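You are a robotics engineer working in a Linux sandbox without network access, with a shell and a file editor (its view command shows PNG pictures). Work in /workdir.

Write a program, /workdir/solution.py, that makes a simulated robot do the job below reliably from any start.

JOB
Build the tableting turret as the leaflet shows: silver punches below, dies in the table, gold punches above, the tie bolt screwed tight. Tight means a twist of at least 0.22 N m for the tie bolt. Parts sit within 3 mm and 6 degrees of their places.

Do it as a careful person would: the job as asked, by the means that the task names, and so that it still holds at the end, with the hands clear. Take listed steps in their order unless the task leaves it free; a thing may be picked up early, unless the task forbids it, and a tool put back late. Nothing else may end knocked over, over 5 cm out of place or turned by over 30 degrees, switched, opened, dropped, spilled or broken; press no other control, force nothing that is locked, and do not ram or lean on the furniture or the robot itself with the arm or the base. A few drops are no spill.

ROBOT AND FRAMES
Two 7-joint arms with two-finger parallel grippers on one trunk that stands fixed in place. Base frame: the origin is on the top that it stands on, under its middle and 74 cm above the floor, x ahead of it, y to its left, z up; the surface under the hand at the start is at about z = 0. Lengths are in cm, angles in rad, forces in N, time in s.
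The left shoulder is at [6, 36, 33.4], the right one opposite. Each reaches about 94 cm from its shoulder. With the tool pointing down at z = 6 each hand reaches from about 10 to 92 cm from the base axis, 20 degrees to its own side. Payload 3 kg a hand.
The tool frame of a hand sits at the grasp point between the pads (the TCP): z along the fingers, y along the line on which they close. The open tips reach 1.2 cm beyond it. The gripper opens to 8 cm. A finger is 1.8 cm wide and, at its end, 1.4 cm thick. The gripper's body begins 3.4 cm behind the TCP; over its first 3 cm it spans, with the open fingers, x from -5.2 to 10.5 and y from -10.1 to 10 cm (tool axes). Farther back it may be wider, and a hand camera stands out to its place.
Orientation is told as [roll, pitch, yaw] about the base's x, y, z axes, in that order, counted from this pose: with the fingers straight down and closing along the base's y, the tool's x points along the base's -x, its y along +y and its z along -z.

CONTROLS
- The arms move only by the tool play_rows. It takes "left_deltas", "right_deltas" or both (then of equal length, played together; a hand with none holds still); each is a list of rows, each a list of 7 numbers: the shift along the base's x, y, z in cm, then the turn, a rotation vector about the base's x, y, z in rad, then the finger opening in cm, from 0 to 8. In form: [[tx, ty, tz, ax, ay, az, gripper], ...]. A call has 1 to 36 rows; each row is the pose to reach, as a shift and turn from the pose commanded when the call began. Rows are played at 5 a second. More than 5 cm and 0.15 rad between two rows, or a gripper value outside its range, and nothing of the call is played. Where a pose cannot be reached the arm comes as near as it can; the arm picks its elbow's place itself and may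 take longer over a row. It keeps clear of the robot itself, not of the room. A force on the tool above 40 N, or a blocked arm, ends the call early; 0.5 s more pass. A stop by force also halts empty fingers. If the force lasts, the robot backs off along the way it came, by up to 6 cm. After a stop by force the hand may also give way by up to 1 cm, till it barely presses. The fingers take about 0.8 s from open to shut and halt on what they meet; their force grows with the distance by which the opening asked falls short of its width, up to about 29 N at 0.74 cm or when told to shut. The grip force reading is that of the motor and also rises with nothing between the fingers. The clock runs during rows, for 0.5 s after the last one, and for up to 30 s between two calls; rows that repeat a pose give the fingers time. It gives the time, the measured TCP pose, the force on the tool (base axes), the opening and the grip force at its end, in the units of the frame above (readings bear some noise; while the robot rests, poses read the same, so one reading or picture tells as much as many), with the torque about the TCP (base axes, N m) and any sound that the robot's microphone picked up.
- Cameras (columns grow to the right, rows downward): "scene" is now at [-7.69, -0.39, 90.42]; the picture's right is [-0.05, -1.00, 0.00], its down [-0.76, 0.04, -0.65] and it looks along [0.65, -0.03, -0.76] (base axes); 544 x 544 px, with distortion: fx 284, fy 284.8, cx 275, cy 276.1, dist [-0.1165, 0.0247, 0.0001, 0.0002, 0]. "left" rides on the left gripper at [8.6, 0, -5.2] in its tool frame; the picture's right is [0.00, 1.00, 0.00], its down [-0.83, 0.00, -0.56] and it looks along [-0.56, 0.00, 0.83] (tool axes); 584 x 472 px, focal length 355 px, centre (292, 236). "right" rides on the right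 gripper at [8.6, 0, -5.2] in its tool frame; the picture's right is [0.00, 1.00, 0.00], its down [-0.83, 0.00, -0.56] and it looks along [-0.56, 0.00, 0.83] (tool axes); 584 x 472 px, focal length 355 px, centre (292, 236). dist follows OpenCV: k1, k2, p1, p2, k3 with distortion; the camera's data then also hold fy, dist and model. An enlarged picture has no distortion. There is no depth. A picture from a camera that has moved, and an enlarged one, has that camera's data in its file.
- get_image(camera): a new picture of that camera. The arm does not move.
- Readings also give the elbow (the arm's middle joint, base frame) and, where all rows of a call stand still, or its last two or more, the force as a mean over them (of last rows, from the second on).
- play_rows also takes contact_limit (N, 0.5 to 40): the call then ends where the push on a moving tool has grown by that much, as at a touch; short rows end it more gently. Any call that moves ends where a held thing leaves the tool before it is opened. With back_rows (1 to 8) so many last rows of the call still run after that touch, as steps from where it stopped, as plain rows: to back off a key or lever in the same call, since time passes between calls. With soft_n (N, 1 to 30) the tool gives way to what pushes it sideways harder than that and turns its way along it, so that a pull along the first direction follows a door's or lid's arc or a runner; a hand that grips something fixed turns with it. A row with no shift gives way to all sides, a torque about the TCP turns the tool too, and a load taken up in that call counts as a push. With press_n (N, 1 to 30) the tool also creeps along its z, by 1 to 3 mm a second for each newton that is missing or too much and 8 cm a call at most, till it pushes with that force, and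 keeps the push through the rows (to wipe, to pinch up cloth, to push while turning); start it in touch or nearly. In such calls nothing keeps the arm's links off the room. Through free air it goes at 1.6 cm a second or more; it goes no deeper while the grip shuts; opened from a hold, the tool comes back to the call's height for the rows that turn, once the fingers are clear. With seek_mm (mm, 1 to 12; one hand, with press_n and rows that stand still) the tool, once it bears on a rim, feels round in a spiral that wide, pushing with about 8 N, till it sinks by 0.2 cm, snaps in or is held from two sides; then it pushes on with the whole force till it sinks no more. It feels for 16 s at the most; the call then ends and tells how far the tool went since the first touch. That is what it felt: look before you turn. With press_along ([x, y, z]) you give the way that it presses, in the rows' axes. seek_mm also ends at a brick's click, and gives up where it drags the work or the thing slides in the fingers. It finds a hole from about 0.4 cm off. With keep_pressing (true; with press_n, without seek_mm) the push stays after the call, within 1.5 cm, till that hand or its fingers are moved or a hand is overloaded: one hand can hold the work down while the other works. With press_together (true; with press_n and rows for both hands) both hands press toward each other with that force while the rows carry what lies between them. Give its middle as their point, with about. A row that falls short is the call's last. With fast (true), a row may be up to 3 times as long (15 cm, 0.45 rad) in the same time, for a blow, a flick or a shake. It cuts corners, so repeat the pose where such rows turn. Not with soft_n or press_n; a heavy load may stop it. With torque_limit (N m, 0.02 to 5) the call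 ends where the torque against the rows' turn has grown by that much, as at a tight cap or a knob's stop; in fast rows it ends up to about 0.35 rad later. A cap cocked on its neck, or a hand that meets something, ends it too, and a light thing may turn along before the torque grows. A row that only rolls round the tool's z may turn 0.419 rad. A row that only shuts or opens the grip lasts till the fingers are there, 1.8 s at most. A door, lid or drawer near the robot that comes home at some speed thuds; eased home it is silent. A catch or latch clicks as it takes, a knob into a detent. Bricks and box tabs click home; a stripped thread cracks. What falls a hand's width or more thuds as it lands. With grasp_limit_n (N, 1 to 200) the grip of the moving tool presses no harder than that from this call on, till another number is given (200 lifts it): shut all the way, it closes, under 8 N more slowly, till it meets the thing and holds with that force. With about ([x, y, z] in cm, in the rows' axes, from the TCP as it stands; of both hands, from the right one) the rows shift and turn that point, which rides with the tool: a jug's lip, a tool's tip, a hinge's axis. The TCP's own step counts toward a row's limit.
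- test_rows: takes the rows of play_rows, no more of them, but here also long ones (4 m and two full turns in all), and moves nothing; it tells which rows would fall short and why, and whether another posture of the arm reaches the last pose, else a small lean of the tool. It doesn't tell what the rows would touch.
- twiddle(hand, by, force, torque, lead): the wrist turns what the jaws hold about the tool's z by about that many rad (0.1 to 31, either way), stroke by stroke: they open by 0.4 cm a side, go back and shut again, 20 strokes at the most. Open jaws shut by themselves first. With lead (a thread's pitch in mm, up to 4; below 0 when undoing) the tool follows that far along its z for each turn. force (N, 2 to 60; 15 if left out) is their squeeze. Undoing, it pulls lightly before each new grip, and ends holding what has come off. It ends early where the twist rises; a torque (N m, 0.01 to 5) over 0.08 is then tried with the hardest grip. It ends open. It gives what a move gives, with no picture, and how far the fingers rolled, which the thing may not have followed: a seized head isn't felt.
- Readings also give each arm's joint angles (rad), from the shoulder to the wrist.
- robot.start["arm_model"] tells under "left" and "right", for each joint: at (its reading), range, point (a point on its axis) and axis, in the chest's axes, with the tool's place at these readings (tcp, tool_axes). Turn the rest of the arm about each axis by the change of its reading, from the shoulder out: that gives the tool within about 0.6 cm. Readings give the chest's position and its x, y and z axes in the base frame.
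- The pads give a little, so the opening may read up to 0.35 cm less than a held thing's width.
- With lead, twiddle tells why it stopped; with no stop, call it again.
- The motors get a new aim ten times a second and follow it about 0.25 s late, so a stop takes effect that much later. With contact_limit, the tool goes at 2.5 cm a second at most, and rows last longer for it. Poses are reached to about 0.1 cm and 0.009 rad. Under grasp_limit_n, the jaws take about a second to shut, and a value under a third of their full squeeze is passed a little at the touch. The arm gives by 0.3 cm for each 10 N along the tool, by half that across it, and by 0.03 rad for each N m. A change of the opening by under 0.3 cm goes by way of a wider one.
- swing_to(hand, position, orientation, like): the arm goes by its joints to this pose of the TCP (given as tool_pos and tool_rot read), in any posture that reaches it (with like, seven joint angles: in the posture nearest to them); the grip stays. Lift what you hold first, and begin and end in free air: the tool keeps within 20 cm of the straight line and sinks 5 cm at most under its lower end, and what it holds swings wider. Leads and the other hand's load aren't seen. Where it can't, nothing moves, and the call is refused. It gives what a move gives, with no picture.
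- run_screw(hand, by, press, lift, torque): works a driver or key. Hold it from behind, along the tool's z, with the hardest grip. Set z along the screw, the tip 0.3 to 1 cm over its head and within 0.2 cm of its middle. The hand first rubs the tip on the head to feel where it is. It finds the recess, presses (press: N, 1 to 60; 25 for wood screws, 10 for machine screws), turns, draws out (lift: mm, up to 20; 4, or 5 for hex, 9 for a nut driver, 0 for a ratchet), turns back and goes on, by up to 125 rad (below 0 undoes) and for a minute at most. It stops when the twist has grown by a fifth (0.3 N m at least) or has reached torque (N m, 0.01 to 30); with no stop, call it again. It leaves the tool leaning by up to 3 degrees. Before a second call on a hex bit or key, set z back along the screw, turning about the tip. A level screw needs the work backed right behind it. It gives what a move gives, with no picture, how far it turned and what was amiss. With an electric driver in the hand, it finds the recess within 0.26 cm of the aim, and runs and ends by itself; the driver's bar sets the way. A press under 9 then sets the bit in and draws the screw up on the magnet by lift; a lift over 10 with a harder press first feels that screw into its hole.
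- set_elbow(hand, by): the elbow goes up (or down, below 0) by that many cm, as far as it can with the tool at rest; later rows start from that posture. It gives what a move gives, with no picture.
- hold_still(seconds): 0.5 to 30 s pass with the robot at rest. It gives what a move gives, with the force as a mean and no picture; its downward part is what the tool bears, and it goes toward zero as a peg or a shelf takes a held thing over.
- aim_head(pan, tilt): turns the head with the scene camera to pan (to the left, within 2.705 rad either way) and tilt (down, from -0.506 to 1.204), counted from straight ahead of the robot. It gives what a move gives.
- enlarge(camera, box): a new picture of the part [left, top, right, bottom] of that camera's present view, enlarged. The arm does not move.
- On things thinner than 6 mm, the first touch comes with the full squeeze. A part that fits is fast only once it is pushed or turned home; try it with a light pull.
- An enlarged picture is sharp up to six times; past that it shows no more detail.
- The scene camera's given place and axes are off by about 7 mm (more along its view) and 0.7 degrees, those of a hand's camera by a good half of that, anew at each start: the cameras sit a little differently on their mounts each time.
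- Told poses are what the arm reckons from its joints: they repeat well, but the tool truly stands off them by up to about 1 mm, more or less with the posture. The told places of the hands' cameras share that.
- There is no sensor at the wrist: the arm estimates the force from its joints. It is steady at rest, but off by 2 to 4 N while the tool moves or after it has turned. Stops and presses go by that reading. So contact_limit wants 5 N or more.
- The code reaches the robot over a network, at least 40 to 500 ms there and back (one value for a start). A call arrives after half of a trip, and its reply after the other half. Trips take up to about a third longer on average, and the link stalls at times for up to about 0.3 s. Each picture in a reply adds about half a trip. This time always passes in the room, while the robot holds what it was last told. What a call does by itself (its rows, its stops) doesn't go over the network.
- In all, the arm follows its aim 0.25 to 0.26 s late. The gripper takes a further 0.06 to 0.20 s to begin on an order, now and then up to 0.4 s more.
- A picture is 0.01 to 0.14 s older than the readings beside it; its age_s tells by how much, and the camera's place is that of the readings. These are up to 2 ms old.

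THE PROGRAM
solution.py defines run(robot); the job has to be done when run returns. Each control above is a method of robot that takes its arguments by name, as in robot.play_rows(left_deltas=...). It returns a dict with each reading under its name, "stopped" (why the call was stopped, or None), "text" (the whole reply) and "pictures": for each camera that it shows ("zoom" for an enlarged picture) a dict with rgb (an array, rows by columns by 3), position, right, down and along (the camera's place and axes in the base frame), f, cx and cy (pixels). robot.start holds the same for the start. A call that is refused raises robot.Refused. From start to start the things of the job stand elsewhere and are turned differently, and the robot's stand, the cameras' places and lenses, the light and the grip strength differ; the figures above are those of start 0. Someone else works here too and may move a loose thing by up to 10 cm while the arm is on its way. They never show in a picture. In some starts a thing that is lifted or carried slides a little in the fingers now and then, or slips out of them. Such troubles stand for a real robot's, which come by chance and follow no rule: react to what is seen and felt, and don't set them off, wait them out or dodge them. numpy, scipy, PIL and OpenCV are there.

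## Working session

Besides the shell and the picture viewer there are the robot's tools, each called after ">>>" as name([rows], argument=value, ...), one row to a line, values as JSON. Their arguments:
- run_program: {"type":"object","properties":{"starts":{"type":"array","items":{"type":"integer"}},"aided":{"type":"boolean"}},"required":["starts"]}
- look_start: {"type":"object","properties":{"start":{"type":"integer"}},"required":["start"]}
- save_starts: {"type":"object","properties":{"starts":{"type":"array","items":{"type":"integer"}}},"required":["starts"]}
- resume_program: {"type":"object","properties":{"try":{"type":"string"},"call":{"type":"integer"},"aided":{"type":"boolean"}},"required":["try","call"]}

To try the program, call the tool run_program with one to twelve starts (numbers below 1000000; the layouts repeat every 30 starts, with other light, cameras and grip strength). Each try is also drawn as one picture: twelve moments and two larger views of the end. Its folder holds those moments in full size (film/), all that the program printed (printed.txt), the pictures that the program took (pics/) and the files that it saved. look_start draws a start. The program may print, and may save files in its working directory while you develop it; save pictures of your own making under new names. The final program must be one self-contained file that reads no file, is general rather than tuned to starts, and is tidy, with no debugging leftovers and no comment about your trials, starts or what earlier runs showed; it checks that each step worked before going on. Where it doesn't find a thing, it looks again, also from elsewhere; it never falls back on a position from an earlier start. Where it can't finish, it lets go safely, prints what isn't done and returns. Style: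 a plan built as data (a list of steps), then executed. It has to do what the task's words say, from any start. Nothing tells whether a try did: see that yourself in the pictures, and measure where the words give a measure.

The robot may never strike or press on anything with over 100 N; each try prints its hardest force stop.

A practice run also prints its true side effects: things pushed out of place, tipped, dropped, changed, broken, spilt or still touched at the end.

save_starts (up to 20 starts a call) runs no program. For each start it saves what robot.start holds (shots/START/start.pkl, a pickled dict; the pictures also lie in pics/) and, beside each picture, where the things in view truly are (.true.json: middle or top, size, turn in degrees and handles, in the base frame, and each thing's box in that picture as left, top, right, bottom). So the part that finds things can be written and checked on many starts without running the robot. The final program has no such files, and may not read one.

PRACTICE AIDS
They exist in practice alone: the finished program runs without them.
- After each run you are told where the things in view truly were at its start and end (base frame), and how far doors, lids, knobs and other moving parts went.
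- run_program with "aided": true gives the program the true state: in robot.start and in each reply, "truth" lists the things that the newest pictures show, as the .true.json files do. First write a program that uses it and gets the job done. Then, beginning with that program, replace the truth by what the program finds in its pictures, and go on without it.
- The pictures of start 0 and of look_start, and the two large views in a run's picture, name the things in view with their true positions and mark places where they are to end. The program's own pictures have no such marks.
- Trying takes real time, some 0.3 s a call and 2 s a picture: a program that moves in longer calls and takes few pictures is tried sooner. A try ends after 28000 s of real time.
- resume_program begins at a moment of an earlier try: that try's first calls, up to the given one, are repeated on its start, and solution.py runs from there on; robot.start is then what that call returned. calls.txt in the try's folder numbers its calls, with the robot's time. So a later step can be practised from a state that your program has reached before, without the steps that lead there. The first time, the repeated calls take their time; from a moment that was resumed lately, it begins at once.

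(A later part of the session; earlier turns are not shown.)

```bash
cd /workdir; cat src/a_head.py src/b_things.py src/d_vision.py
```

```text
"""Builds the tableting turret: lower punches, die table, dies, guide, tie bolt, upper punches.

Lengths are in cm and angles in rad. A pose is a 4 x 4 matrix in the base frame. A part's own
frame stands at the middle of its underside, with z up as it sits in the finished turret.
"""
import heapq
from collections import Counter
from contextlib import suppress
from copy import copy
from dataclasses import dataclass, replace
from functools import cached_property

import cv2
import numpy as np
from scipy import fft, ndimage
from scipy.sparse import csgraph
from scipy.spatial.transform import Rotation

X, Y, Z = np.eye(3)
QUARTER = np.pi / 2
BENCH = np.array([[-5.0, -56.0], [104.0, 56.0]])        # the part of the bench that the hands can reach


class Trouble(Exception):
    """A step did not work out; it may be tried again once the things that it lost track of are found."""

    def __init__(self, what, *lost):
        super().__init__(what)
        self.lost = lost


# ---------------------------------------------------------------- poses

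def unit(v):
    return v / np.maximum(np.linalg.norm(v, axis=-1, keepdims=True), 1e-12)


def pose(position=(0, 0, 0), axes=np.eye(3)):
    T = np.eye(4)
    T[:3, :3], T[:3, 3] = axes, position
    return T


def turn(rotvec):
    return pose(axes=Rotation.from_rotvec(rotvec).as_matrix())


def shifts(way, first, last, step):
    return np.array([pose(length * way) for length in np.arange(first, last + 1e-6, step)])


def rotvec(T):
    return Rotation.from_matrix(T[:3, :3]).as_rotvec()


def apply(T, points):
    """Points (n x 3) carried by one pose or by a stack of poses."""
    return np.asarray(points, float) @ np.swapaxes(T[..., :3, :3], -1, -2) + T[..., None, :3, 3]


def heading(T):
    return np.arctan2(T[1, 0], T[0, 0])


def roll_pitch_yaw(T):
    level = turn(-heading(T) * Z) @ T
    roll, pitch = np.arctan2(-level[1, 2], level[1, 1]), np.arctan2(-level[2, 0], level[0, 0])
    return [float(roll), float(pitch), float(heading(T))]


def lean(T):
    return np.arccos(np.clip(T[2, 2], -1, 1))


def wrap(angle, period=2 * np.pi):
    return (angle + period / 2) % period - period / 2


def around(count):
    return np.arange(count) * 2 * np.pi / count


def cheapest(spots, costs, spacing, count):
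    """The indices of the cheapest spots that lie at least so far apart."""
    chosen, costs = [], costs.copy()
    while len(chosen) < count and np.isfinite(costs.min()):
        chosen.append(costs.argmin())
        costs[norm(spots - spots[chosen[-1]], axis=1) < spacing] = np.inf
    return chosen


def spots_in(area, step):
    xs, ys = (np.arange(low, high + 1e-6, step) for low, high in np.transpose(area))
    return np.array([(x, y, 0) for x in xs for y in ys])


inv = np.linalg.inv
norm = np.linalg.norm
DOWN = pose(axes=np.diag([-1.0, 1.0, -1.0]))


# ---------------------------------------------------------------- the things of the job

PITCH_RADIUS = 3.8          # the four stations stand on this circle
RACK_PITCH = 5.5
PUNCH_LENGTH = 13.34
SLOT_FLOOR, TRAY_FLOOR = 0.8, 0.4
STATIONS = [PITCH_RADIUS * np.array([np.cos(a), np.sin(a), 0]) for a in around(4)]


@dataclass(eq=False)
class Kind:
    """The shape of a thing, and the edges by which it is found."""
    name: str
    face: float                 # height of the face that shows best from above
    period: float = 0.0         # turn about z after which it looks the same; 0 if it is round
    stack: tuple = ()           # round sections: radius, bottom, top
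    boxes: tuple = ()           # square sections: pose, half sizes
    rings: tuple = ()           # round edges: x, y, z, radius
    corners: tuple = ()         # a closed run of straight edges
    sides: tuple = ()           # round sections whose outline shows
    pockets: tuple = ()         # round edges through which one can look a little way down
    tipped: object = None       # the kind whose edges it shows when it does not stand upright
    hue: str = "grey"
    grid: float = 0.14          # cell size for searching

    def __post_init__(self):
        points, ways = [np.empty((0, 3))], [np.empty((0, 3))]
        for x, y, z, radius in self.rings:
            a = around(int(20 + 10 * radius))
            points.append(np.c_[x + radius * np.cos(a), y + radius * np.sin(a), z + 0 * a])
            ways.append(np.c_[-np.sin(a), np.cos(a), 0 * a])
        for a, b in zip(self.corners, np.roll(self.corners, -1, axis=0)):
            points.append(np.linspace(a, b, int(norm(b - a) * 2.5))[1:-1])
            ways.append(unit(b - a) + 0 * points[-1])
        self.points, self.ways = np.vstack(points), np.vstack(ways)
        self.height = self.stack[-1][2] if self.stack else self.face
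        self.radius = max([0] + [r for r, _, _ in self.stack] + [norm(T[:3, 3]) + norm(half) for T, half in self.boxes])
        self.size = np.hypot(self.radius, self.height / 2)
        self.balls = np.array([ball for section in self.stack for ball in fill(*section)]).reshape(-1, 4)


def fill(radius, bottom, top):
    """Balls (x, y, z, radius) that stand for a round section."""
    r = min(radius, (top - bottom) / 2)
    return [((radius - r) * np.cos(a), (radius - r) * np.sin(a), z, r)
            for z in np.linspace(bottom + r, top - r, int(np.ceil((top - bottom - 2 * r) / 1.3 + 0.99)))
            for a in around(1 if r == radius else int(4 + 2 * radius))]


def stations(z, radius):
    return tuple((x, y, z, radius) for x, y, _ in STATIONS)


def block(name, length, width, height, floor=None, **more):
    """A square block; given the height of a floor, a tray with a rim."""
    half = np.array([length, width, height]) / 2
    corners = [(x * half[0], y * half[1], height) for x, y in ((1, 1), (-1, 1), (-1, -1), (1, -1))]
    boxes = [(pose(), np.r_[half[:2], floor or height])]
    for way in (X, -X, Y, -Y) if floor else ():
        boxes.append((pose((half - 0.2) * way + half * Z), np.where(way, 0.2, half)))
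    return Kind(name, height, boxes=tuple(boxes), corners=corners, grid=0.3, **more)


BASE = Kind("turret base", 3.6, QUARTER, grid=0.2,
            stack=((7.5, 0, 1.2), (5.8, 1.2, 3.6), (1.5, 3.6, 12.44), (1.2, 12.44, 13.14)),
            rings=((0, 0, 1.2, 7.37), (0, 0, 3.6, 5.75), (0, 0, 12.44, 1.5), (0, 0, 13.14, 0.54))
            + stations(3.6, 1.42))
TABLE = Kind("die table", 3.0, QUARTER, grid=0.2,
             stack=((5.8, 0, 3.0), (1.5, 3.0, 7.0), (1.2, 7.0, 7.7)),
             rings=((0, 0, 3.0, 5.75), (0, 0, 7.0, 1.46), (0, 0, 7.65, 0.49)) + stations(3.0, 1.6),
             pockets=stations(3.0, 1.5))
GUIDE = Kind("punch guide", 2.2, QUARTER, hue="blue", grid=0.2,
             stack=((5.4, 0, 2.2), (1.5, 2.2, 4.4)),
             rings=((0, 0, 2.2, 5.36), (0, 0, 4.4, 1.46), (0, 0, 4.35, 0.48)) + stations(2.15, 1.05))
LOWER = Kind("lower punch", PUNCH_LENGTH,
             stack=((1.25, 0, 0.7), (0.95, 0.7, 10.4), (0.55, 10.4, PUNCH_LENGTH)),
             rings=((0, 0, PUNCH_LENGTH - 0.05, 0.5), (0, 0, 0.3, 1.25)),
             sides=((0.96, 1.2, 9.8), (0.55, 11.0, 13.2)))
UPPER = Kind("upper punch", PUNCH_LENGTH, hue="gold",
             stack=((0.55, 0, 2.6), (0.95, 2.6, 12.6), (1.25, 12.6, PUNCH_LENGTH)),
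             rings=((0, 0, PUNCH_LENGTH - 0.08, 1.2), (0, 0, 0.03, 0.53)),
             sides=((0.96, 3.4, 12.1), (0.55, 0.2, 2.0)))
TIPPED_DIE = Kind("tipped die", 2.22, rings=tuple((0, 0, z, radius) for z in (0, 2.22) for radius in (1.46, 0.57)),
                  sides=3 * ((1.51, 0.2, 2.0),))
DIE = Kind("ring die", 2.22, tipped=TIPPED_DIE, grid=0.12,
           stack=((1.51, 0, 2.22),), rings=((0, 0, 2.22, 1.46), (0, 0, 2.22, 0.57)), sides=((1.51, 0.2, 2.0),))
DIE_BORE = Kind("bore of a die", 2.22, rings=((0, 0, 2.22, 0.57),))
DIE_FACE = Kind("even face of a die", 2.22, rings=((0, 0, 2.22, 0.95), (0, 0, 2.22, 1.1)))
BOLT = Kind("tie bolt", 13.7, grid=0.18,
            stack=((0.4, 0, 11.25), (1.08, 11.25, 11.9), (1.8, 11.9, 13.7)),
            rings=((0, 0, 13.65, 1.72), (0, 0, 11.95, 1.72), (0, 0, 11.25, 1.05), (0, 0, 11.2, 0.4), (0, 0, 0, 0.3)),
            sides=((0.37, 0.2, 11.2), (1.75, 12.0, 13.6)))
PLATES, PUNCHES, RODS = (BASE, TABLE, GUIDE), (LOWER, UPPER), (LOWER, UPPER, BOLT)
LOWER_SLOTS = (np.arange(4) - 1.5) * RACK_PITCH
UPPER_SLOTS, BOLT_SLOT = (np.arange(4) - 2) * RACK_PITCH, 2 * RACK_PITCH
LOWER_RACK = block("lower punch block", 22.4, 6.5, 3.0, period=np.pi,
                   rings=tuple((x, 0, 3.0, 1.42) for x in LOWER_SLOTS))
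UPPER_RACK = block("upper punch block", 27.8, 6.5, 5.35, period=2 * np.pi, hue="grey or gold",
                   rings=tuple((x, 0, 5.35, 1.08) for x in UPPER_SLOTS) + ((BOLT_SLOT, 0, 5.35, 0.52),))
TRAY = block("tray", 14.0, 13.0, 1.0, TRAY_FLOOR, period=np.pi, hue="blue")
LEAFLET = Kind("leaflet", 0.0, 2 * np.pi, grid=0.5,
               corners=((-21, 0, 0), (21, 0, 0), (21, 15, 26.4), (-21, 15, 26.4)),
               boxes=((pose((0, 9.24, 12.21)) @ turn(1.054 * X), np.array([21, 15.2, 2])),))
BEHIND_LEAFLET = Kind("what the leaflet hides", 0.0, boxes=((pose((0, 20, 12)), np.array([17, 5, 12])),
                                                            (pose((0, 32, 13)), np.array([27, 8, 13]))))
UNSEEN = Kind("what has not been seen yet", 0.0, boxes=((pose((62, 0, -20)), np.array([46, 56, 20])),))
POLE = Kind("head pole", 0.0, stack=((5.2, 0, 5),),
            boxes=((pose((-4, 0, 7)), np.array([9.5, 3.8, 3])),
                   (pose((-5, 0, 50)) @ turn(-0.056 * Y), np.array([3.4, 3.4, 48]))))
PEDESTAL = Kind("arm pedestal", 0.0, stack=((10.2, 0, 14), (9, 14, 39)),
                boxes=((pose((-5, 0, 0)), np.array([9, 11, 3])), (pose((-6, 0, 5)), np.array([8, 10, 5]))))


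@dataclass(frozen=True)
class Seat:
    """Where a kind of part goes in the turret."""
    height: float               # of its underside
    guide: Kind                 # the plate whose hole or spigot it meets first
    depth: float                # how far it goes on from there
    count: int = 1


SEATS = {LOWER: Seat(1.2, BASE, 2.4, 4), TABLE: Seat(12.44, BASE, 2.2), DIE: Seat(13.22, TABLE, 2.22, 4),
         GUIDE: Seat(19.44, TABLE, 0.7), BOLT: Seat(13.0, GUIDE, 10.85), UPPER: Seat(14.54, GUIDE, 7.1, 4)}
SLOTS = {LOWER: (LOWER_RACK, LOWER_SLOTS), UPPER: (UPPER_RACK, UPPER_SLOTS), BOLT: (UPPER_RACK, [BOLT_SLOT])}
STOCK = {LOWER_RACK: LOWER, UPPER_RACK: UPPER}


@dataclass(eq=False)
class Place:
    """Where a part may rest: in a hole of a host, or on the bench."""
    offset: np.ndarray
    host: object = None         # the turret base or a rack
    depth: float = 0.0          # how far the part goes in

    @property
    def pose(self):
        return self.host.pose @ self.offset if self.host else self.offset


@dataclass(eq=False)
class Thing:
    kind: Kind
    pose: np.ndarray
    place: Place = None         # the hole that it sits in
    support: float = 0.0        # how well the last pictures bore it out, up to 1
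    losses: int = 0             # how often it had to be found again

    @property
    def host(self):
        return self.place and self.place.host

    @property
    def middle(self):
        return apply(self.pose, [self.kind.height / 2 * Z])[0]

    @property
    def upright(self):
        return lean(self.pose) < 0.35

    @property
    def streaky(self):
        """A fallen punch mirrors the bench, so it shows by the streaks on its shank rather than by its outline."""
        return self.kind in PUNCHES and not self.upright

    def shows_streaks(self, eye):
        return self.streaky and abs(unit(eye - self.middle) @ self.pose[:3, 2]) < 0.8

    def edges(self, eye):
        """Points on the edges and outline that may show from the eye, and the edges' directions."""
        kind = self.kind if self.upright else self.kind.tipped or self.kind
        points, ways = [kind.points], [kind.ways]
        to_eye = apply(inv(self.pose), [eye])[0] * [1, 1, 0]
        for radius, bottom, top in kind.sides:
            share = radius / max(norm(to_eye), 1e-6)
            if share < 0.5:
                heights = np.linspace(bottom, top, int(4 + 4 * (top - bottom)))[:, None] * Z
                for side in np.array([-1, 1]) * np.sqrt(1 - share ** 2):
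                    points.append(heights + radius * (share * unit(to_eye) + side * np.cross(Z, unit(to_eye))))
                    ways.append(Z + 0 * heights)
        return apply(self.pose, np.vstack(points)), np.vstack(ways) @ self.pose[:3, :3].T

    def hides(self, points, eye, grow):
        """Which points lie behind this thing, grown by so much, as seen from the eye."""
        back = inv(self.pose)
        hidden = np.zeros(len(points), bool)
        start = apply(back, points)
        way = apply(back, [eye]) - start + 1e-9
        for *centre, radius in self.kind.pockets if grow > 0 else ():
            mouth = start + way * (centre[2] + 2 * grow - start[:, 2:]).clip(0) / way[:, 2:]
            inside = np.maximum(norm(start - centre, axis=1), norm(mouth - centre, axis=1)) < radius
            start[inside] = mouth[inside]
        a, b = (way[:, :2] ** 2).sum(1), (start[:, :2] * way[:, :2]).sum(1)
        for radius, bottom, top in self.kind.stack:
            root = np.sqrt(np.maximum(0, b * b - a * ((start[:, :2] ** 2).sum(1) - (radius + grow) ** 2)))
            ends = (np.array([[bottom - grow], [top + grow]]) - start[:, 2]) / way[:, 2]
            leaves = np.minimum((-b + root) / a, ends.max(0)).clip(None, 1)
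            hidden |= np.maximum((-b - root) / a, ends.min(0)).clip(0) < leaves
        for place, half in self.kind.boxes:
            start = apply(inv(place) @ back, points)
            way = apply(inv(place) @ back, [eye]) - start + 1e-9
            ends = (np.array([-half - grow, half + grow])[:, None] - start) / way
            hidden |= ends.min(0).max(1).clip(0) < ends.max(0).min(1).clip(None, 1)
        return hidden

    def distance(self, points):
        """Signed distance of points from the thing's surface."""
        local = apply(inv(self.pose), points)
        away = np.hypot(local[..., 0], local[..., 1])
        outs = [np.stack([away - r, np.abs(local[..., 2] - (a + b) / 2) - (b - a) / 2], -1)
                for r, a, b in self.kind.stack]
        outs += [np.abs(apply(inv(place), local)) - half for place, half in self.kind.boxes]
        return np.min([norm(out.clip(0), axis=-1) + out.max(-1).clip(None, 0) for out in outs], axis=0)


def slots(rack, kind):
    return [Place(pose((x, 0, SLOT_FLOOR)), rack, rack.kind.face - SLOT_FLOOR) for x in SLOTS[kind][1]]


def deviation(thing, other_pose):
    """How far the ends and the rim of a part are from where they would be in the other pose."""
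    miss = inv(other_pose) @ thing.pose
    ends = np.array([0 * Z, thing.kind.height * Z])
    spin = abs(wrap(heading(miss), thing.kind.period)) if thing.kind.period else 0
    return max(*norm(apply(miss, ends) - ends, axis=1), PITCH_RADIUS * spin, 6 * lean(miss))


def lying(kind):
    """The pose in which a rod or a die rests on its side, its middle over the origin."""
< truncated lines 331-526 >
...edges' support
    points, ways, share = visible_edges(picture, thing, others)
    if len(points) < 8:
        return 0.0, 0.0
    across = unit(np.cross(points - picture.eye, ways))
    near = points[:, None] + np.linspace(-0.06, 0.06, 5)[:, None] * across[:, None]
    return float(agreement(picture.edge_strength(near, ways[:, None]).max(1)).mean()), share


def is_mere_hole(thing, pictures, others):
    """Whether what has the rim of a die lacks its bore and the even face round that."""
    if thing.kind is not DIE or lean(thing.pose) > 1:
        return False
    evidence = 0
    for picture in pictures:
        bore, share = support(picture, Thing(DIE_BORE, thing.pose), others)
        face = visible_edges(picture, Thing(DIE_FACE, thing.pose), others)[0]
        if len(face) and unit(picture.eye - thing.middle) @ thing.pose[:3, 2] > 0.5:
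            slopes = norm(np.c_[picture.sample(picture.gx, face), picture.sample(picture.gy, face)], axis=1)
            evidence += share * (bore - agreement(slopes / 2).mean() - 0.33)
    return evidence < 0.03


def scan(thing, poses, pictures, others=()):
    """Moves the thing to that one of these poses which the pictures bear out best."""
    moves, scores = poses @ inv(thing.pose), np.zeros(len(poses))
    for picture in pictures:
        if thing.shows_streaks(picture.eye):
            scores += len(STREAK_MARKS[thing.kind]) * streaks(picture, thing, poses, others)[0]
            continue
        points, ways, share = visible_edges(picture, thing, others)
        if share:
            turned = ways @ moves[:, :3, :3].transpose(0, 2, 1)
            scores += agreement(picture.edge_strength(apply(moves, points), turned)).sum(1)
    if scores.any():
        thing.pose = poses[scores.argmax()]


@dataclass
class Sighting:
    """Edge points of a thing, in its own frame, with the pixels at which a picture shows them."""
    picture: Picture
    thing: Thing
    points: np.ndarray
    ways: np.ndarray
    pixels: np.ndarray
    weights: np.ndarray


def sight(picture, thing, others, reach):
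    """Looks across each visible edge of the thing for the edge in the picture. A list of one sighting, or none."""
    points, ways, _ = visible_edges(picture, thing, others)
    if len(points) < 8:
        return []
    pixel = norm(points - picture.eye, axis=1).mean() / picture.told_f
    reach = max(reach, 1.5 * pixel)
    steps = np.linspace(-reach, reach, int(np.clip(4 * reach / pixel, 9, 80)))
    across = unit(np.cross(points - picture.eye, ways))
    strength = picture.edge_strength(points[:, None] + steps[:, None] * across[:, None], ways[:, None])
    strength = ndimage.gaussian_filter1d(strength, 0.8, axis=1)
    before, here, after = strength[:, :-2], strength[:, 1:-1], strength[:, 2:]
    merit = np.sqrt(here) * (here > before) * (here >= after) * np.exp(-(steps[1:-1] / reach) ** 2)
    best = np.arange(len(points)), merit.argmax(1)
    between = (after[best] - before[best]) / (4 * here[best] - 2 * before[best] - 2 * after[best] + 1e-6)
    offsets = steps[1:-1][best[1]] + between.clip(-1, 1) * (steps[1] - steps[0])
    weights = (merit[best] > 0) * here[best] ** 2 / (here[best] ** 2 + 2 * EDGE_STRENGTH ** 2)
    return [Sighting(picture, thing, apply(inv(thing.pose), points), ways @ thing.pose[:3, :3],
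                     picture.project(points + offsets[:, None] * across), weights)]


def adjust(sightings, width, freedom, lenses=()):
    """Moves the sighted things, and corrects the given lenses, so that the edges meet their pixels."""
    things = list(dict.fromkeys(s.thing for s in sightings))
    first = 6 * len(things)
    spread = np.concatenate([freedom] * len(things) + [MOUNT_ERROR] * len(lenses))
    gone = np.concatenate([np.zeros(first)] + [lens.error for lens in lenses])
    rows, offsets = [], []
    for s in sightings:
        points, camera = apply(s.thing.pose, s.points), s.picture.pose
        across = unit(np.cross(points - s.picture.eye, s.ways @ s.thing.pose[:3, :3].T))
        seen, way = apply(inv(camera), points), across @ camera[:3, :3]
        offsets.append((way * s.picture.rays(s.pixels)).sum(1) * seen[:, 2])
        row, k = np.zeros((len(points), len(gone))), 6 * things.index(s.thing)
        row[:, k:k + 6] = np.c_[across, np.cross(points - s.thing.middle, across)]
        if s.picture.lens in lenses:
            k = first + 7 * lenses.index(s.picture.lens)
            row[:, k:k + 7] = np.c_[-way, np.cross(way, seen), (way * seen)[:, :2].sum(1)]
        rows.append(row)
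    rows, offsets, weights = np.vstack(rows), np.concatenate(offsets), np.concatenate([s.weights for s in sightings])
    step = np.zeros(len(gone))
    for scale in (1.0, 0.6, 0.4, 0.4):
        trust = weights / (1 + ((offsets - rows @ step) / (scale * width)) ** 2) / 0.15 ** 2
        step = np.linalg.solve((rows.T * trust) @ rows + np.diag(spread ** -2),
                               rows.T @ (trust * offsets) - gone / spread ** 2)
    for thing, move in zip(things, step[:first].reshape(-1, 6)):
        thing.pose = pose(thing.middle + move[:3]) @ turn(move[3:]) @ pose(-thing.middle) @ thing.pose
    for lens, change in zip(lenses, step[first:].reshape(-1, 7)):
        lens.error = lens.error + change


def jitter(rod, width, freedom):
    """Poses that are strewn about that of a rod, twice as far along it as across."""
    steps, axis = JITTER * np.minimum(freedom, width / np.repeat([1, 6], 3)), rod.pose[:3, 2] * (freedom[:3] > 0.01)
    moves = np.tile(pose(rod.middle), (len(steps), 1, 1))
    moves[:, :3, :3] = Rotation.from_rotvec(steps[:, 3:]).as_matrix()
    moves[:, :3, 3] += steps[:, :3] + np.outer(steps[:, :3] @ axis, axis)
    return moves @ pose(-rod.middle) @ rod.pose


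def fit(thing, pictures, others=(), reach=0.5, freedom=ON_TABLE):
    """Moves the thing onto its edges in the pictures, and notes and returns how well they bear it out."""
    for width in np.geomspace(reach, 0.1, 5):
        if thing.streaky:
            scan(thing, jitter(thing, width - 0.04, freedom), pictures, others)
            continue
        sightings = [s for picture in pictures for s in sight(picture, thing, others, width)]
        if sightings:
            adjust(sightings, width, freedom)
    scores, shares = np.array([support(picture, thing, others) for picture in pictures]).T
    enough = 0.12 if thing.host else 0.5        # less needs to show of a part where one is expected
    thing.support = scores @ shares / max(shares.sum(), 1e-6) * min(1, shares.max() / enough)
    return thing.support


def fit_nearby(thing, pictures, others, reach):
    """A twin of the thing, fitted to the pictures within this reach of it."""
    twin, others = replace(thing), [other for other in others if other is not thing]
    step = reach / np.ceil(reach / 0.15)
    moves = shifts(X, -reach, reach, step)[:, None] @ shifts(Y, -reach, reach, step)
    scan(twin, moves.reshape(-1, 4, 4) @ twin.pose, pictures, others)
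    fit(twin, pictures, others, 0.25)
    return twin


def fit_lengthwise(rod, pictures, others, freedom=ON_TABLE):
    """Settles what the sides of a rod leave open: where along them it lies, and which way round."""
    side = unit(np.cross(rod.pose[:3, 2], Z + 1e-3 * X))
    half_turns = [Z, side] if freedom[3] > 0.01 else [Z]
    twins = [replace(rod, pose=pose(rod.middle) @ turn(np.pi * axis) @ pose(-rod.middle) @ rod.pose)
             for axis in [0 * Z] + half_turns]
    for twin in twins:
        scan(twin, twin.pose @ shifts(Z, -4, 4, 0.1), pictures, others)
        fit(twin, pictures, others, 0.25, freedom)
    best = max(twins, key=lambda twin: twin.support)
    rod.pose, rod.support = best.pose, best.support


def fit_freely(thing, pictures, others):
    """A twin of the thing that may lean, or lie higher up on the lines of sight of the first picture."""
    twin, eye = replace(thing, place=None), pictures[0].eye
    if thing.kind in RODS and thing.upright:
        scan(twin, np.r_[thing.pose @ LEANS, thing.pose @ pose(13 * Z) @ LEANS @ pose(-13 * Z)], pictures, others)
    else:
        ray, rod = eye - thing.middle, thing.kind in RODS
        slopes = [turn(0.025 * k * unit(np.cross(thing.pose[:3, 2], ray))) for k in (range(-36, 37) if rod else [0])]
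        rises = shifts(ray / ray[2], max(0.4 - thing.middle[2], -6) if rod else -0.6, 9, 0.2) @ pose(thing.middle)
        scan(twin, (rises[:, None] @ slopes).reshape(-1, 4, 4) @ pose(-thing.middle) @ thing.pose, pictures, others)
    fit(twin, pictures, others, 0.5, FREE)
    if thing.kind in RODS and not thing.upright:
        fit_lengthwise(twin, pictures, others, FREE)
    return twin


def fit_toppled(punch, pictures, others):
    """A twin of an upright punch that has tipped far over about its foot."""
    poses = punch.pose @ np.linalg.matrix_power(LEANS, 3)
    twin = Thing(punch.kind, poses[sum(streaks(picture, punch, poses, others)[0] for picture in pictures).argmax()])
    fit(twin, pictures, others, 0.6, FREE)
    fit_lengthwise(twin, pictures, others, FREE)
    return twin


def fit_in_hole(thing, pictures, others):
    """A twin of the thing, all the way down in its hole unless the pictures clearly show it higher up."""
    home, raised = replace(thing), replace(thing)
    scan(raised, shifts(Z, 0, thing.place.depth + 0.5, 0.05) @ thing.pose, pictures, others)
    gain = fit(raised, pictures, others, 0.2, IN_HOLE) - fit(home, pictures, others, 0.2, AT_HOME)
    return raised if gain > 0.08 else home


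def fit_in_hand(thing, tool, pictures, others):
    """A twin of a held thing, fitted as it can slide and swing midway between the fingers."""
    across, up = tool[:3, 1], thing.pose[:3, 2]
    pinch = thing.pose[:3, 3] + up * min((tool - thing.pose)[:3, 3] @ up, thing.kind.height - 0.5)
    ahead = unit(np.cross(across, up))
    frame, views = pose(pinch, np.transpose([ahead, np.cross(up, ahead), up])), list(map(copy, pictures))
    for view in views:
        view.told_pose = inv(frame) @ view.told_pose
    held, *others = (replace(other, pose=inv(frame) @ other.pose) for other in [thing, *others])
    twins = [replace(held, pose=turn(angle * Y) @ pose(-slide * Z) @ held.pose)
             for slide in (0, 0.4, 0.8) for angle in (0, -0.05, 0.05, -0.11, 0.11, -0.2, 0.2)]
    freedom = IN_HAND + (len(views) > 1) * 0.2 * np.eye(6)[0]
    best = max(twins, key=lambda twin: fit(twin, views, others, 0.3, freedom) - 0.08 * deviation(twin, held.pose))
    return replace(best, pose=frame @ pose((held.pose - best.pose)[1, 3] * Y) @ best.pose)


def correlate(spectrum, cells, marks):
    """How well edges that run as marked in these cells match a view from above, for each shift of them."""
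    kernel, cells = np.zeros_like(spectrum), np.round(cells)
    np.add.at(kernel, (cells.imag.astype(int) % kernel.shape[0], cells.real.astype(int) % kernel.shape[1]), marks)
    return fft.ifft2(spectrum * fft.fft2(kernel).conj()).real


def tumbled(kind, point, pictures, others, count):
    """Small parts, turned any way, that all these pictures may show near a point."""
    models = [Thing(kind, pose(point) @ tumble @ pose(-kind.height / 2 * Z)) for tumble in TUMBLES]
    spots = point + np.mgrid[-4:4:0.2, -4:4:0.2, -2:3:0.2].reshape(3, -1).T
    scores, corner = np.zeros((len(models), len(spots)), np.float32), point - 64 * kind.grid
    for picture in pictures:
        def cells(points):
            rays = points - picture.eye
            return (picture.eye + rays * (point - picture.eye)[2] / rays[..., 2:] - corner) @ [1, 1j, 0] / kind.grid

        spectrum = fft.fft2(picture.from_above(point[2], corner, (128, 128), kind.grid))
        rows, columns = (np.round(part).astype(int).clip(0, 127) for part in (cells(spots).imag, cells(spots).real))
        for model, score in zip(models, scores):
            points, ways = model.edges(picture.eye)
            facing = ~model.hides(points, picture.eye, -0.15)
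            marks = -facing.astype(float) * np.exp(2j * np.angle(cells(points + 0.01 * ways) - cells(points)))
            score += correlate(spectrum, cells(points) - cells(point), marks / facing.sum())[rows, columns]
    parts = [Thing(kind, pose(spots[k] - point) @ models[scores[:, k].argmax()].pose)
             for k in cheapest(spots, -scores.max(0), 0.5, count)]
    for part in parts:
        fit(part, pictures, others, 0.3, FREE)
    return parts


def candidates(kind, rest, picture, area, count):
    """Poses at which the main edges of a thing that rests so match the picture best."""
    model = Thing(kind, rest)
    points, ways = model.edges(1e3 * Z + 1e-3 * X)
    keep = ~model.hides(points, 1e3 * Z, -0.15) & (np.abs(ways[:, 2]) < 0.8)
    if model.upright:
        keep &= np.abs(points[:, 2] - rest[2, 3] - kind.face) < 0.1
    z, period = points[keep, 2].mean(), kind.period if model.upright else 2 * np.pi
    spots, marks = points[keep] @ [1, 1j, 0], -(unit(ways[keep, :2]) @ [1, 1j]) ** 2 / keep.sum()
    if kind is LEAFLET:         # its foot is a line that ends, unlike a seam in the bench
        spots, marks = np.r_[spots, spots / 3 + 22 * np.sign(spots.real)], np.r_[marks, -marks / 2]
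    corner, cells = area[0], tuple(cv2.getOptimalDFTSize(int(n)) for n in (area[1] - area[0]) / kind.grid)
    spectrum = fft.fft2(picture.from_above(z, corner, cells, kind.grid))
    best, angles = np.zeros(spectrum.shape, np.float32), np.zeros(spectrum.shape, np.float32)
    for angle in np.arange(0, period + 1e-3, 2.2 * kind.grid / np.abs(spots).max()):
        score = correlate(spectrum, spots * np.exp(1j * angle) / kind.grid, marks * np.exp(2j * angle))
        angles[score > best] = angle
        best = np.maximum(best, score)
    peaks = np.argwhere((best == ndimage.maximum_filter(best, 11)) & (best > 0.12))
    peaks = sorted(peaks, key=lambda peak: -best[tuple(peak)])[:count]
    return [pose((*(corner + peak[::-1] * kind.grid), 0)) @ turn(angles[tuple(peak)] * Z) @ rest for peak in peaks]


def skin(picture, thing, others):
    """Points on the thing that tell its colour."""
    points = visible_edges(picture, thing, others)[0]
    local = apply(inv(thing.pose), points)
    return apply(thing.pose, np.r_[local * [0.85, 0.85, 1], local * [0.45, 0.45, 1]])


def search(kind, rest, picture, area, others=(), count=8):
    """Things of this kind that the picture may show within the area."""
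    found = []
    poses = candidates(kind, rest, picture, area, count)
    if kind in (LEAFLET, UPPER_RACK):
        poses += [T @ turn(np.pi * Z) for T in poses]
    for T in poses:
        thing = Thing(kind, T)
        least = 0.1 if thing.streaky else 0.3
        if fit(thing, [picture], others, 3 * kind.grid * (2 if kind is LEAFLET else 1)) > least:
            if kind in RODS and not thing.upright:
                fit_lengthwise(thing, [picture], others)
            if thing.support > least and picture.hue(skin(picture, thing, others)) in kind.hue:
                found.append(thing)
    return found
```

```bash
cd /workdir; sed -n 225,240p src/b_things.py; sed -n 1,195p src/d_vision.py
```

```text
    return max(*norm(apply(miss, ends) - ends, axis=1), PITCH_RADIUS * spin, 6 * lean(miss))


def lying(kind):
    """The pose in which a rod or a die rests on its side, its middle over the origin."""
    rims = np.array([(radius, z) for radius, bottom, top in kind.stack for z in (bottom, top)])
    slopes = np.linspace(-0.2, 0.2, 401)[:, None]
    heights = (rims[:, 0] * np.cos(slopes) - (rims[:, 1] - kind.height / 2) * np.sin(slopes)).max(1)
    return pose(heights.min() * Z) @ turn((QUARTER - slopes[heights.argmin(), 0]) * Y) @ pose(-kind.height / 2 * Z)


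# ---------------------------------------------------------------- seeing

# How far a fit may move a thing: x, y, z and the turns about them.
ON_TABLE = np.array([3, 3, 1e-4, 1e-5, 1e-5, 0.3])
IN_HOLE = np.array([0.02, 0.02, 1, 1e-5, 1e-5, 0.02])
AT_HOME = np.array([0.02, 0.02, 0.02, 1e-5, 1e-5, 0.02])
IN_HAND = np.array([0.01, 0.1, 0.5, 0.004, 0.08, 0.05])
FREE = np.array([1, 1, 1, 0.15, 0.15, 0.15])
LEANS = np.array([turn(angle * np.array([np.cos(a), np.sin(a), 0]))
                  for angle in np.arange(0, 0.35, 0.015) for a in around(int(1 + 360 * angle))])
TUMBLES = [turn(a * Z) @ turn(tilt * Y)
           for tilt in np.linspace(0, QUARTER, 9) for a in around(int(1 + 32 * np.sin(tilt)))]
JITTER = np.r_[np.zeros((1, 6)), np.random.default_rng(0).normal(size=(249, 6))]
MOUNT_ERROR = np.array([0.4, 0.4, 0.4, 0.007, 0.007, 0.007, 0.005])     # shift, turn, focal length
EDGE_STRENGTH = 5.0         # grey levels a pixel, summed over the colours, from which an edge counts


class Lens:
    """A hand camera: its place on the tool as told, and how it truly differs from that."""

    def __init__(self, told, tool):
        self.told_mount = inv(tool) @ camera_pose(told)
        self.f, self.centre = told["f"], np.array([told["cx"], told["cy"]])
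        self.size = np.array(told["rgb"].shape[1::-1])
        self.error = np.zeros(7)

    @property
    def offset(self):
        return pose(self.error[:3]) @ turn(self.error[3:6])

    @property
    def mount(self):
        return self.told_mount @ self.offset


def camera_pose(told):
    axes = np.array([told["right"], told["down"], told["along"]]).T
    return pose(told["position"], Rotation.from_matrix(axes).as_matrix())


class Picture:
    """A hand camera's picture, with its gradients and the part of it that the fingers leave free."""

    def __init__(self, told, lens, opening):
        self.lens, self.told_pose = lens, camera_pose(told)
        self.told_f, self.centre = told["f"], np.array([told["cx"], told["cy"]]) - 0.5
        self.rgb = cv2.GaussianBlur(np.asarray(told["rgb"], np.float32), (0, 0), 0.7)
        self.gx, self.gy = gradients(self.rgb)
        self.free = np.zeros(self.rgb.shape[:2], np.uint8)
        self.free[3:-3, 3:-3] = 1
        tool = self.told_pose @ inv(lens.told_mount)
        pad = [(x, y, z) for x in (-1.05, 1.05) for y in (-0.12, 1.55) for z in (-1.15, 1.35)]
        shank = [(x, y + out, z) for x in (-1.25, 1.25) for y in (0.7, 1.7) for out, z in ((0, -1), (1.3, -3.4))]
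        for side in (-1, 1):
            for piece in (pad, shank):
                corners = self.project(apply(tool, (np.array(piece) + opening / 2 * Y) * [1, side, 1]))
                cv2.fillConvexPoly(self.free, cv2.convexHull(corners.astype(np.int32)), 0)

    @property
    def pose(self):
        return self.told_pose @ self.lens.offset

    @property
    def eye(self):
        return self.pose[:3, 3]

    @property
    def f(self):
        return self.told_f * (1 + self.lens.error[6])

    @property
    def matrix(self):
        return np.array([[self.f, 0, self.centre[0]], [0, self.f, self.centre[1]], [0, 0, 1]]) @ inv(self.pose)[:3]

    @cached_property
    def grain(self):
        """For each pixel the direction of its edge, as a doubled angle, and how clear that edge is."""
        xx, xy, yy = (self.gx ** 2).sum(-1), (self.gx * self.gy).sum(-1), (self.gy ** 2).sum(-1)
        scale = self.free / (xx + yy + 2 * EDGE_STRENGTH ** 2)
        return cv2.GaussianBlur(np.dstack([yy - xx, -2 * xy, xx + yy]) * scale[..., None], (0, 0), 1.0)

    def rays(self, pixels):
        return np.c_[(pixels - self.centre) / self.f, np.ones(len(pixels))]

    def project(self, points):
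        matrix = self.matrix
        image = points @ matrix[:, :3].T + matrix[:, 3]
        return np.where(image[..., 2:] > 0.5, image[..., :2] / np.maximum(image[..., 2:], 0.5), -1e4)

    def sample(self, image, points):
        pixels = self.project(points).astype(np.float32)
        values = cv2.remap(image, pixels.reshape(len(points), -1, 2), None, cv2.INTER_LINEAR)
        return values.reshape(points.shape[:-1] + image.shape[2:])

    def edge_strength(self, points, ways):
        """How strongly the picture shows edges that run these ways at these points."""
        along = unit(self.project(points + 0.01 * ways) - self.project(points))
        gx, gy = self.sample(self.gx, points), self.sample(self.gy, points)
        across = gx * along[..., 1:] - gy * along[..., :1]
        return np.sqrt((3 * across ** 2 - 2 * (gx ** 2 + gy ** 2)).sum(-1).clip(0))

    def hue(self, points):
        """The colour that most of these points show."""
        red, green, blue = self.sample(self.rgb, points).T + 8
        if np.mean(blue > 1.55 * red) > 0.55:
            return "blue"
        return "gold" if np.mean((red > 1.45 * blue) & (green > 1.25 * blue)) > 0.3 else "grey"

    def from_above(self, z, corner, cells, grid):
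        """Edge directions, as doubled angles, on a grid that lies level at height z."""
        to_world = np.array([[grid, 0, corner[0]], [0, grid, corner[1]], [0, 0, z], [0, 0, 1]])
        warp = self.matrix @ to_world
        flags = cv2.INTER_LINEAR | cv2.WARP_INVERSE_MAP
        blur = 0.45 * grid * self.told_f / max(self.eye[2] - z, 5)
        flat = cv2.warpPerspective(cv2.GaussianBlur(self.rgb, (0, 0), blur), warp, cells, flags=flags)
        seen = cv2.erode(cv2.warpPerspective(self.free, warp, cells, flags=flags), np.ones((3, 3), np.uint8))
        seen &= warp[2, 0] * np.arange(cells[0]) + warp[2, 1] * np.arange(cells[1])[:, None] + warp[2, 2] > 0
        gx, gy = gradients(flat)
        doubled = ((gx + 1j * gy) ** 2).sum(-1)
        return (seen * doubled / ((gx ** 2 + gy ** 2).sum(-1) + (2 * EDGE_STRENGTH) ** 2)).astype(np.complex64)


def gradients(rgb):
    return cv2.Scharr(rgb, -1, 1, 0) / 32, cv2.Scharr(rgb, -1, 0, 1) / 32


def visible_edges(picture, thing, others):
    """The thing's edge points that the picture should show, their directions, and their share of all."""
    eye = picture.eye
    points, ways = thing.edges(eye)
    facing = ~thing.hides(points, eye, -0.15)
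    keep = facing & (picture.sample(picture.free, points) > 0)
    for other in others:
        if other is not thing and keep.any():
            keep &= ~other.hides(points + 0.4 * unit(eye - points), eye, 0.05)
    return points[keep], ways[keep], keep.sum() / max(facing.sum(), 1)


def agreement(strength):
    return strength ** 3 / (strength ** 3 + EDGE_STRENGTH ** 3)


def streak_marks(kind):
    """Spots along and across a punch, with what a lengthwise streak counts there; those at its ends come with 0."""
    (head, *span), across = max(kind.stack), np.linspace(-0.85, 0.85, 5)
    marks = [(np.mean(span) + z, off, 0) for z in (-0.45, -0.15, 0.15, 0.45) for off in head * across]
    marks += [(-0.25 if span[0] else kind.height + 0.25, off, 0) for off in (-0.25, 0, 0.25)]
    for radius, bottom, top in kind.stack:
        for z in np.linspace(bottom + 0.3, top - 0.3, int(2 * (top - bottom))):
            if abs(z - np.mean(span)) > 1:
                marks += [(z, off, 1) for off in radius * across]
                marks += [(z, side * (radius + 0.3), -2.2) for side in (-1, 1)]
    return np.array(marks)


STREAK_MARKS = {kind: streak_marks(kind) for kind in PUNCHES}


def streak_spots(kind, poses, eye):
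    """The marks of a punch as they face the eye, set a little high since its underside is dull."""
    axes, feet = poses[..., :3, 2], poses[..., :3, 3] + 0.25 * Z
    return feet[..., None, :] + STREAK_MARKS[kind][:, :2] @ np.stack([axes, unit(np.cross(axes, eye - feet))], axis=-2)


def streaks(picture, punch, poses, others):
    """What the picture shows of a fallen punch in each of these poses, and what share of it can show as it lies.

    Streaks have to run along its shank but not beside that, and edges across its ends. Other rods are blanked out.
    """
    weights, eye = STREAK_MARKS[punch.kind][:, 2], picture.eye
    spots, grain = streak_spots(punch.kind, punch.pose, eye), picture.grain.copy()
    seen = picture.sample(picture.free, spots) > 0
    for other in [other for other in others if other is not punch]:
        seen &= ~other.hides(spots + unit(eye - spots), eye, 0.05)
        ends = picture.project(apply(other.pose, [Z, (other.kind.height - 1) * Z])).astype(int)
        if other.kind in RODS and np.abs(ends).max() < 5000:
            cv2.line(grain, *map(tuple, ends.tolist()), 0, 1 + int(1.9 * picture.f / norm(other.middle - eye)))
    run = unit(np.diff(picture.project(apply(poses, [6 * Z, 7 * Z])), axis=1)) @ [1, 1j]
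    values = picture.sample(grain, streak_spots(punch.kind, poses, eye))
    along = (values @ [1, 1j, 0] * np.conj(run) ** 2).real
    across = np.where(seen, values[..., 2] - along, 0.5)[:, weights == 0].mean(1).clip(0, 1)
    weights = weights * seen / weights.clip(0).sum()
    return along @ weights * (0.7 + across), weights.clip(0).sum()


def support(picture, thing, others=()):
    """How well the picture bears out the thing's edges, and what share of them it can show."""
    if thing.shows_streaks(picture.eye):
        (score,), share = streaks(picture, thing, thing.pose[None], others)
        return max(1.3 * score / max(share, 0.05) - 0.24, 0), share      # on the scale of the edges' support
    points, ways, share = visible_edges(picture, thing, others)
    if len(points) < 8:
        return 0.0, 0.0
    across = unit(np.cross(points - picture.eye, ways))
    near = points[:, None] + np.linspace(-0.06, 0.06, 5)[:, None] * across[:, None]
```

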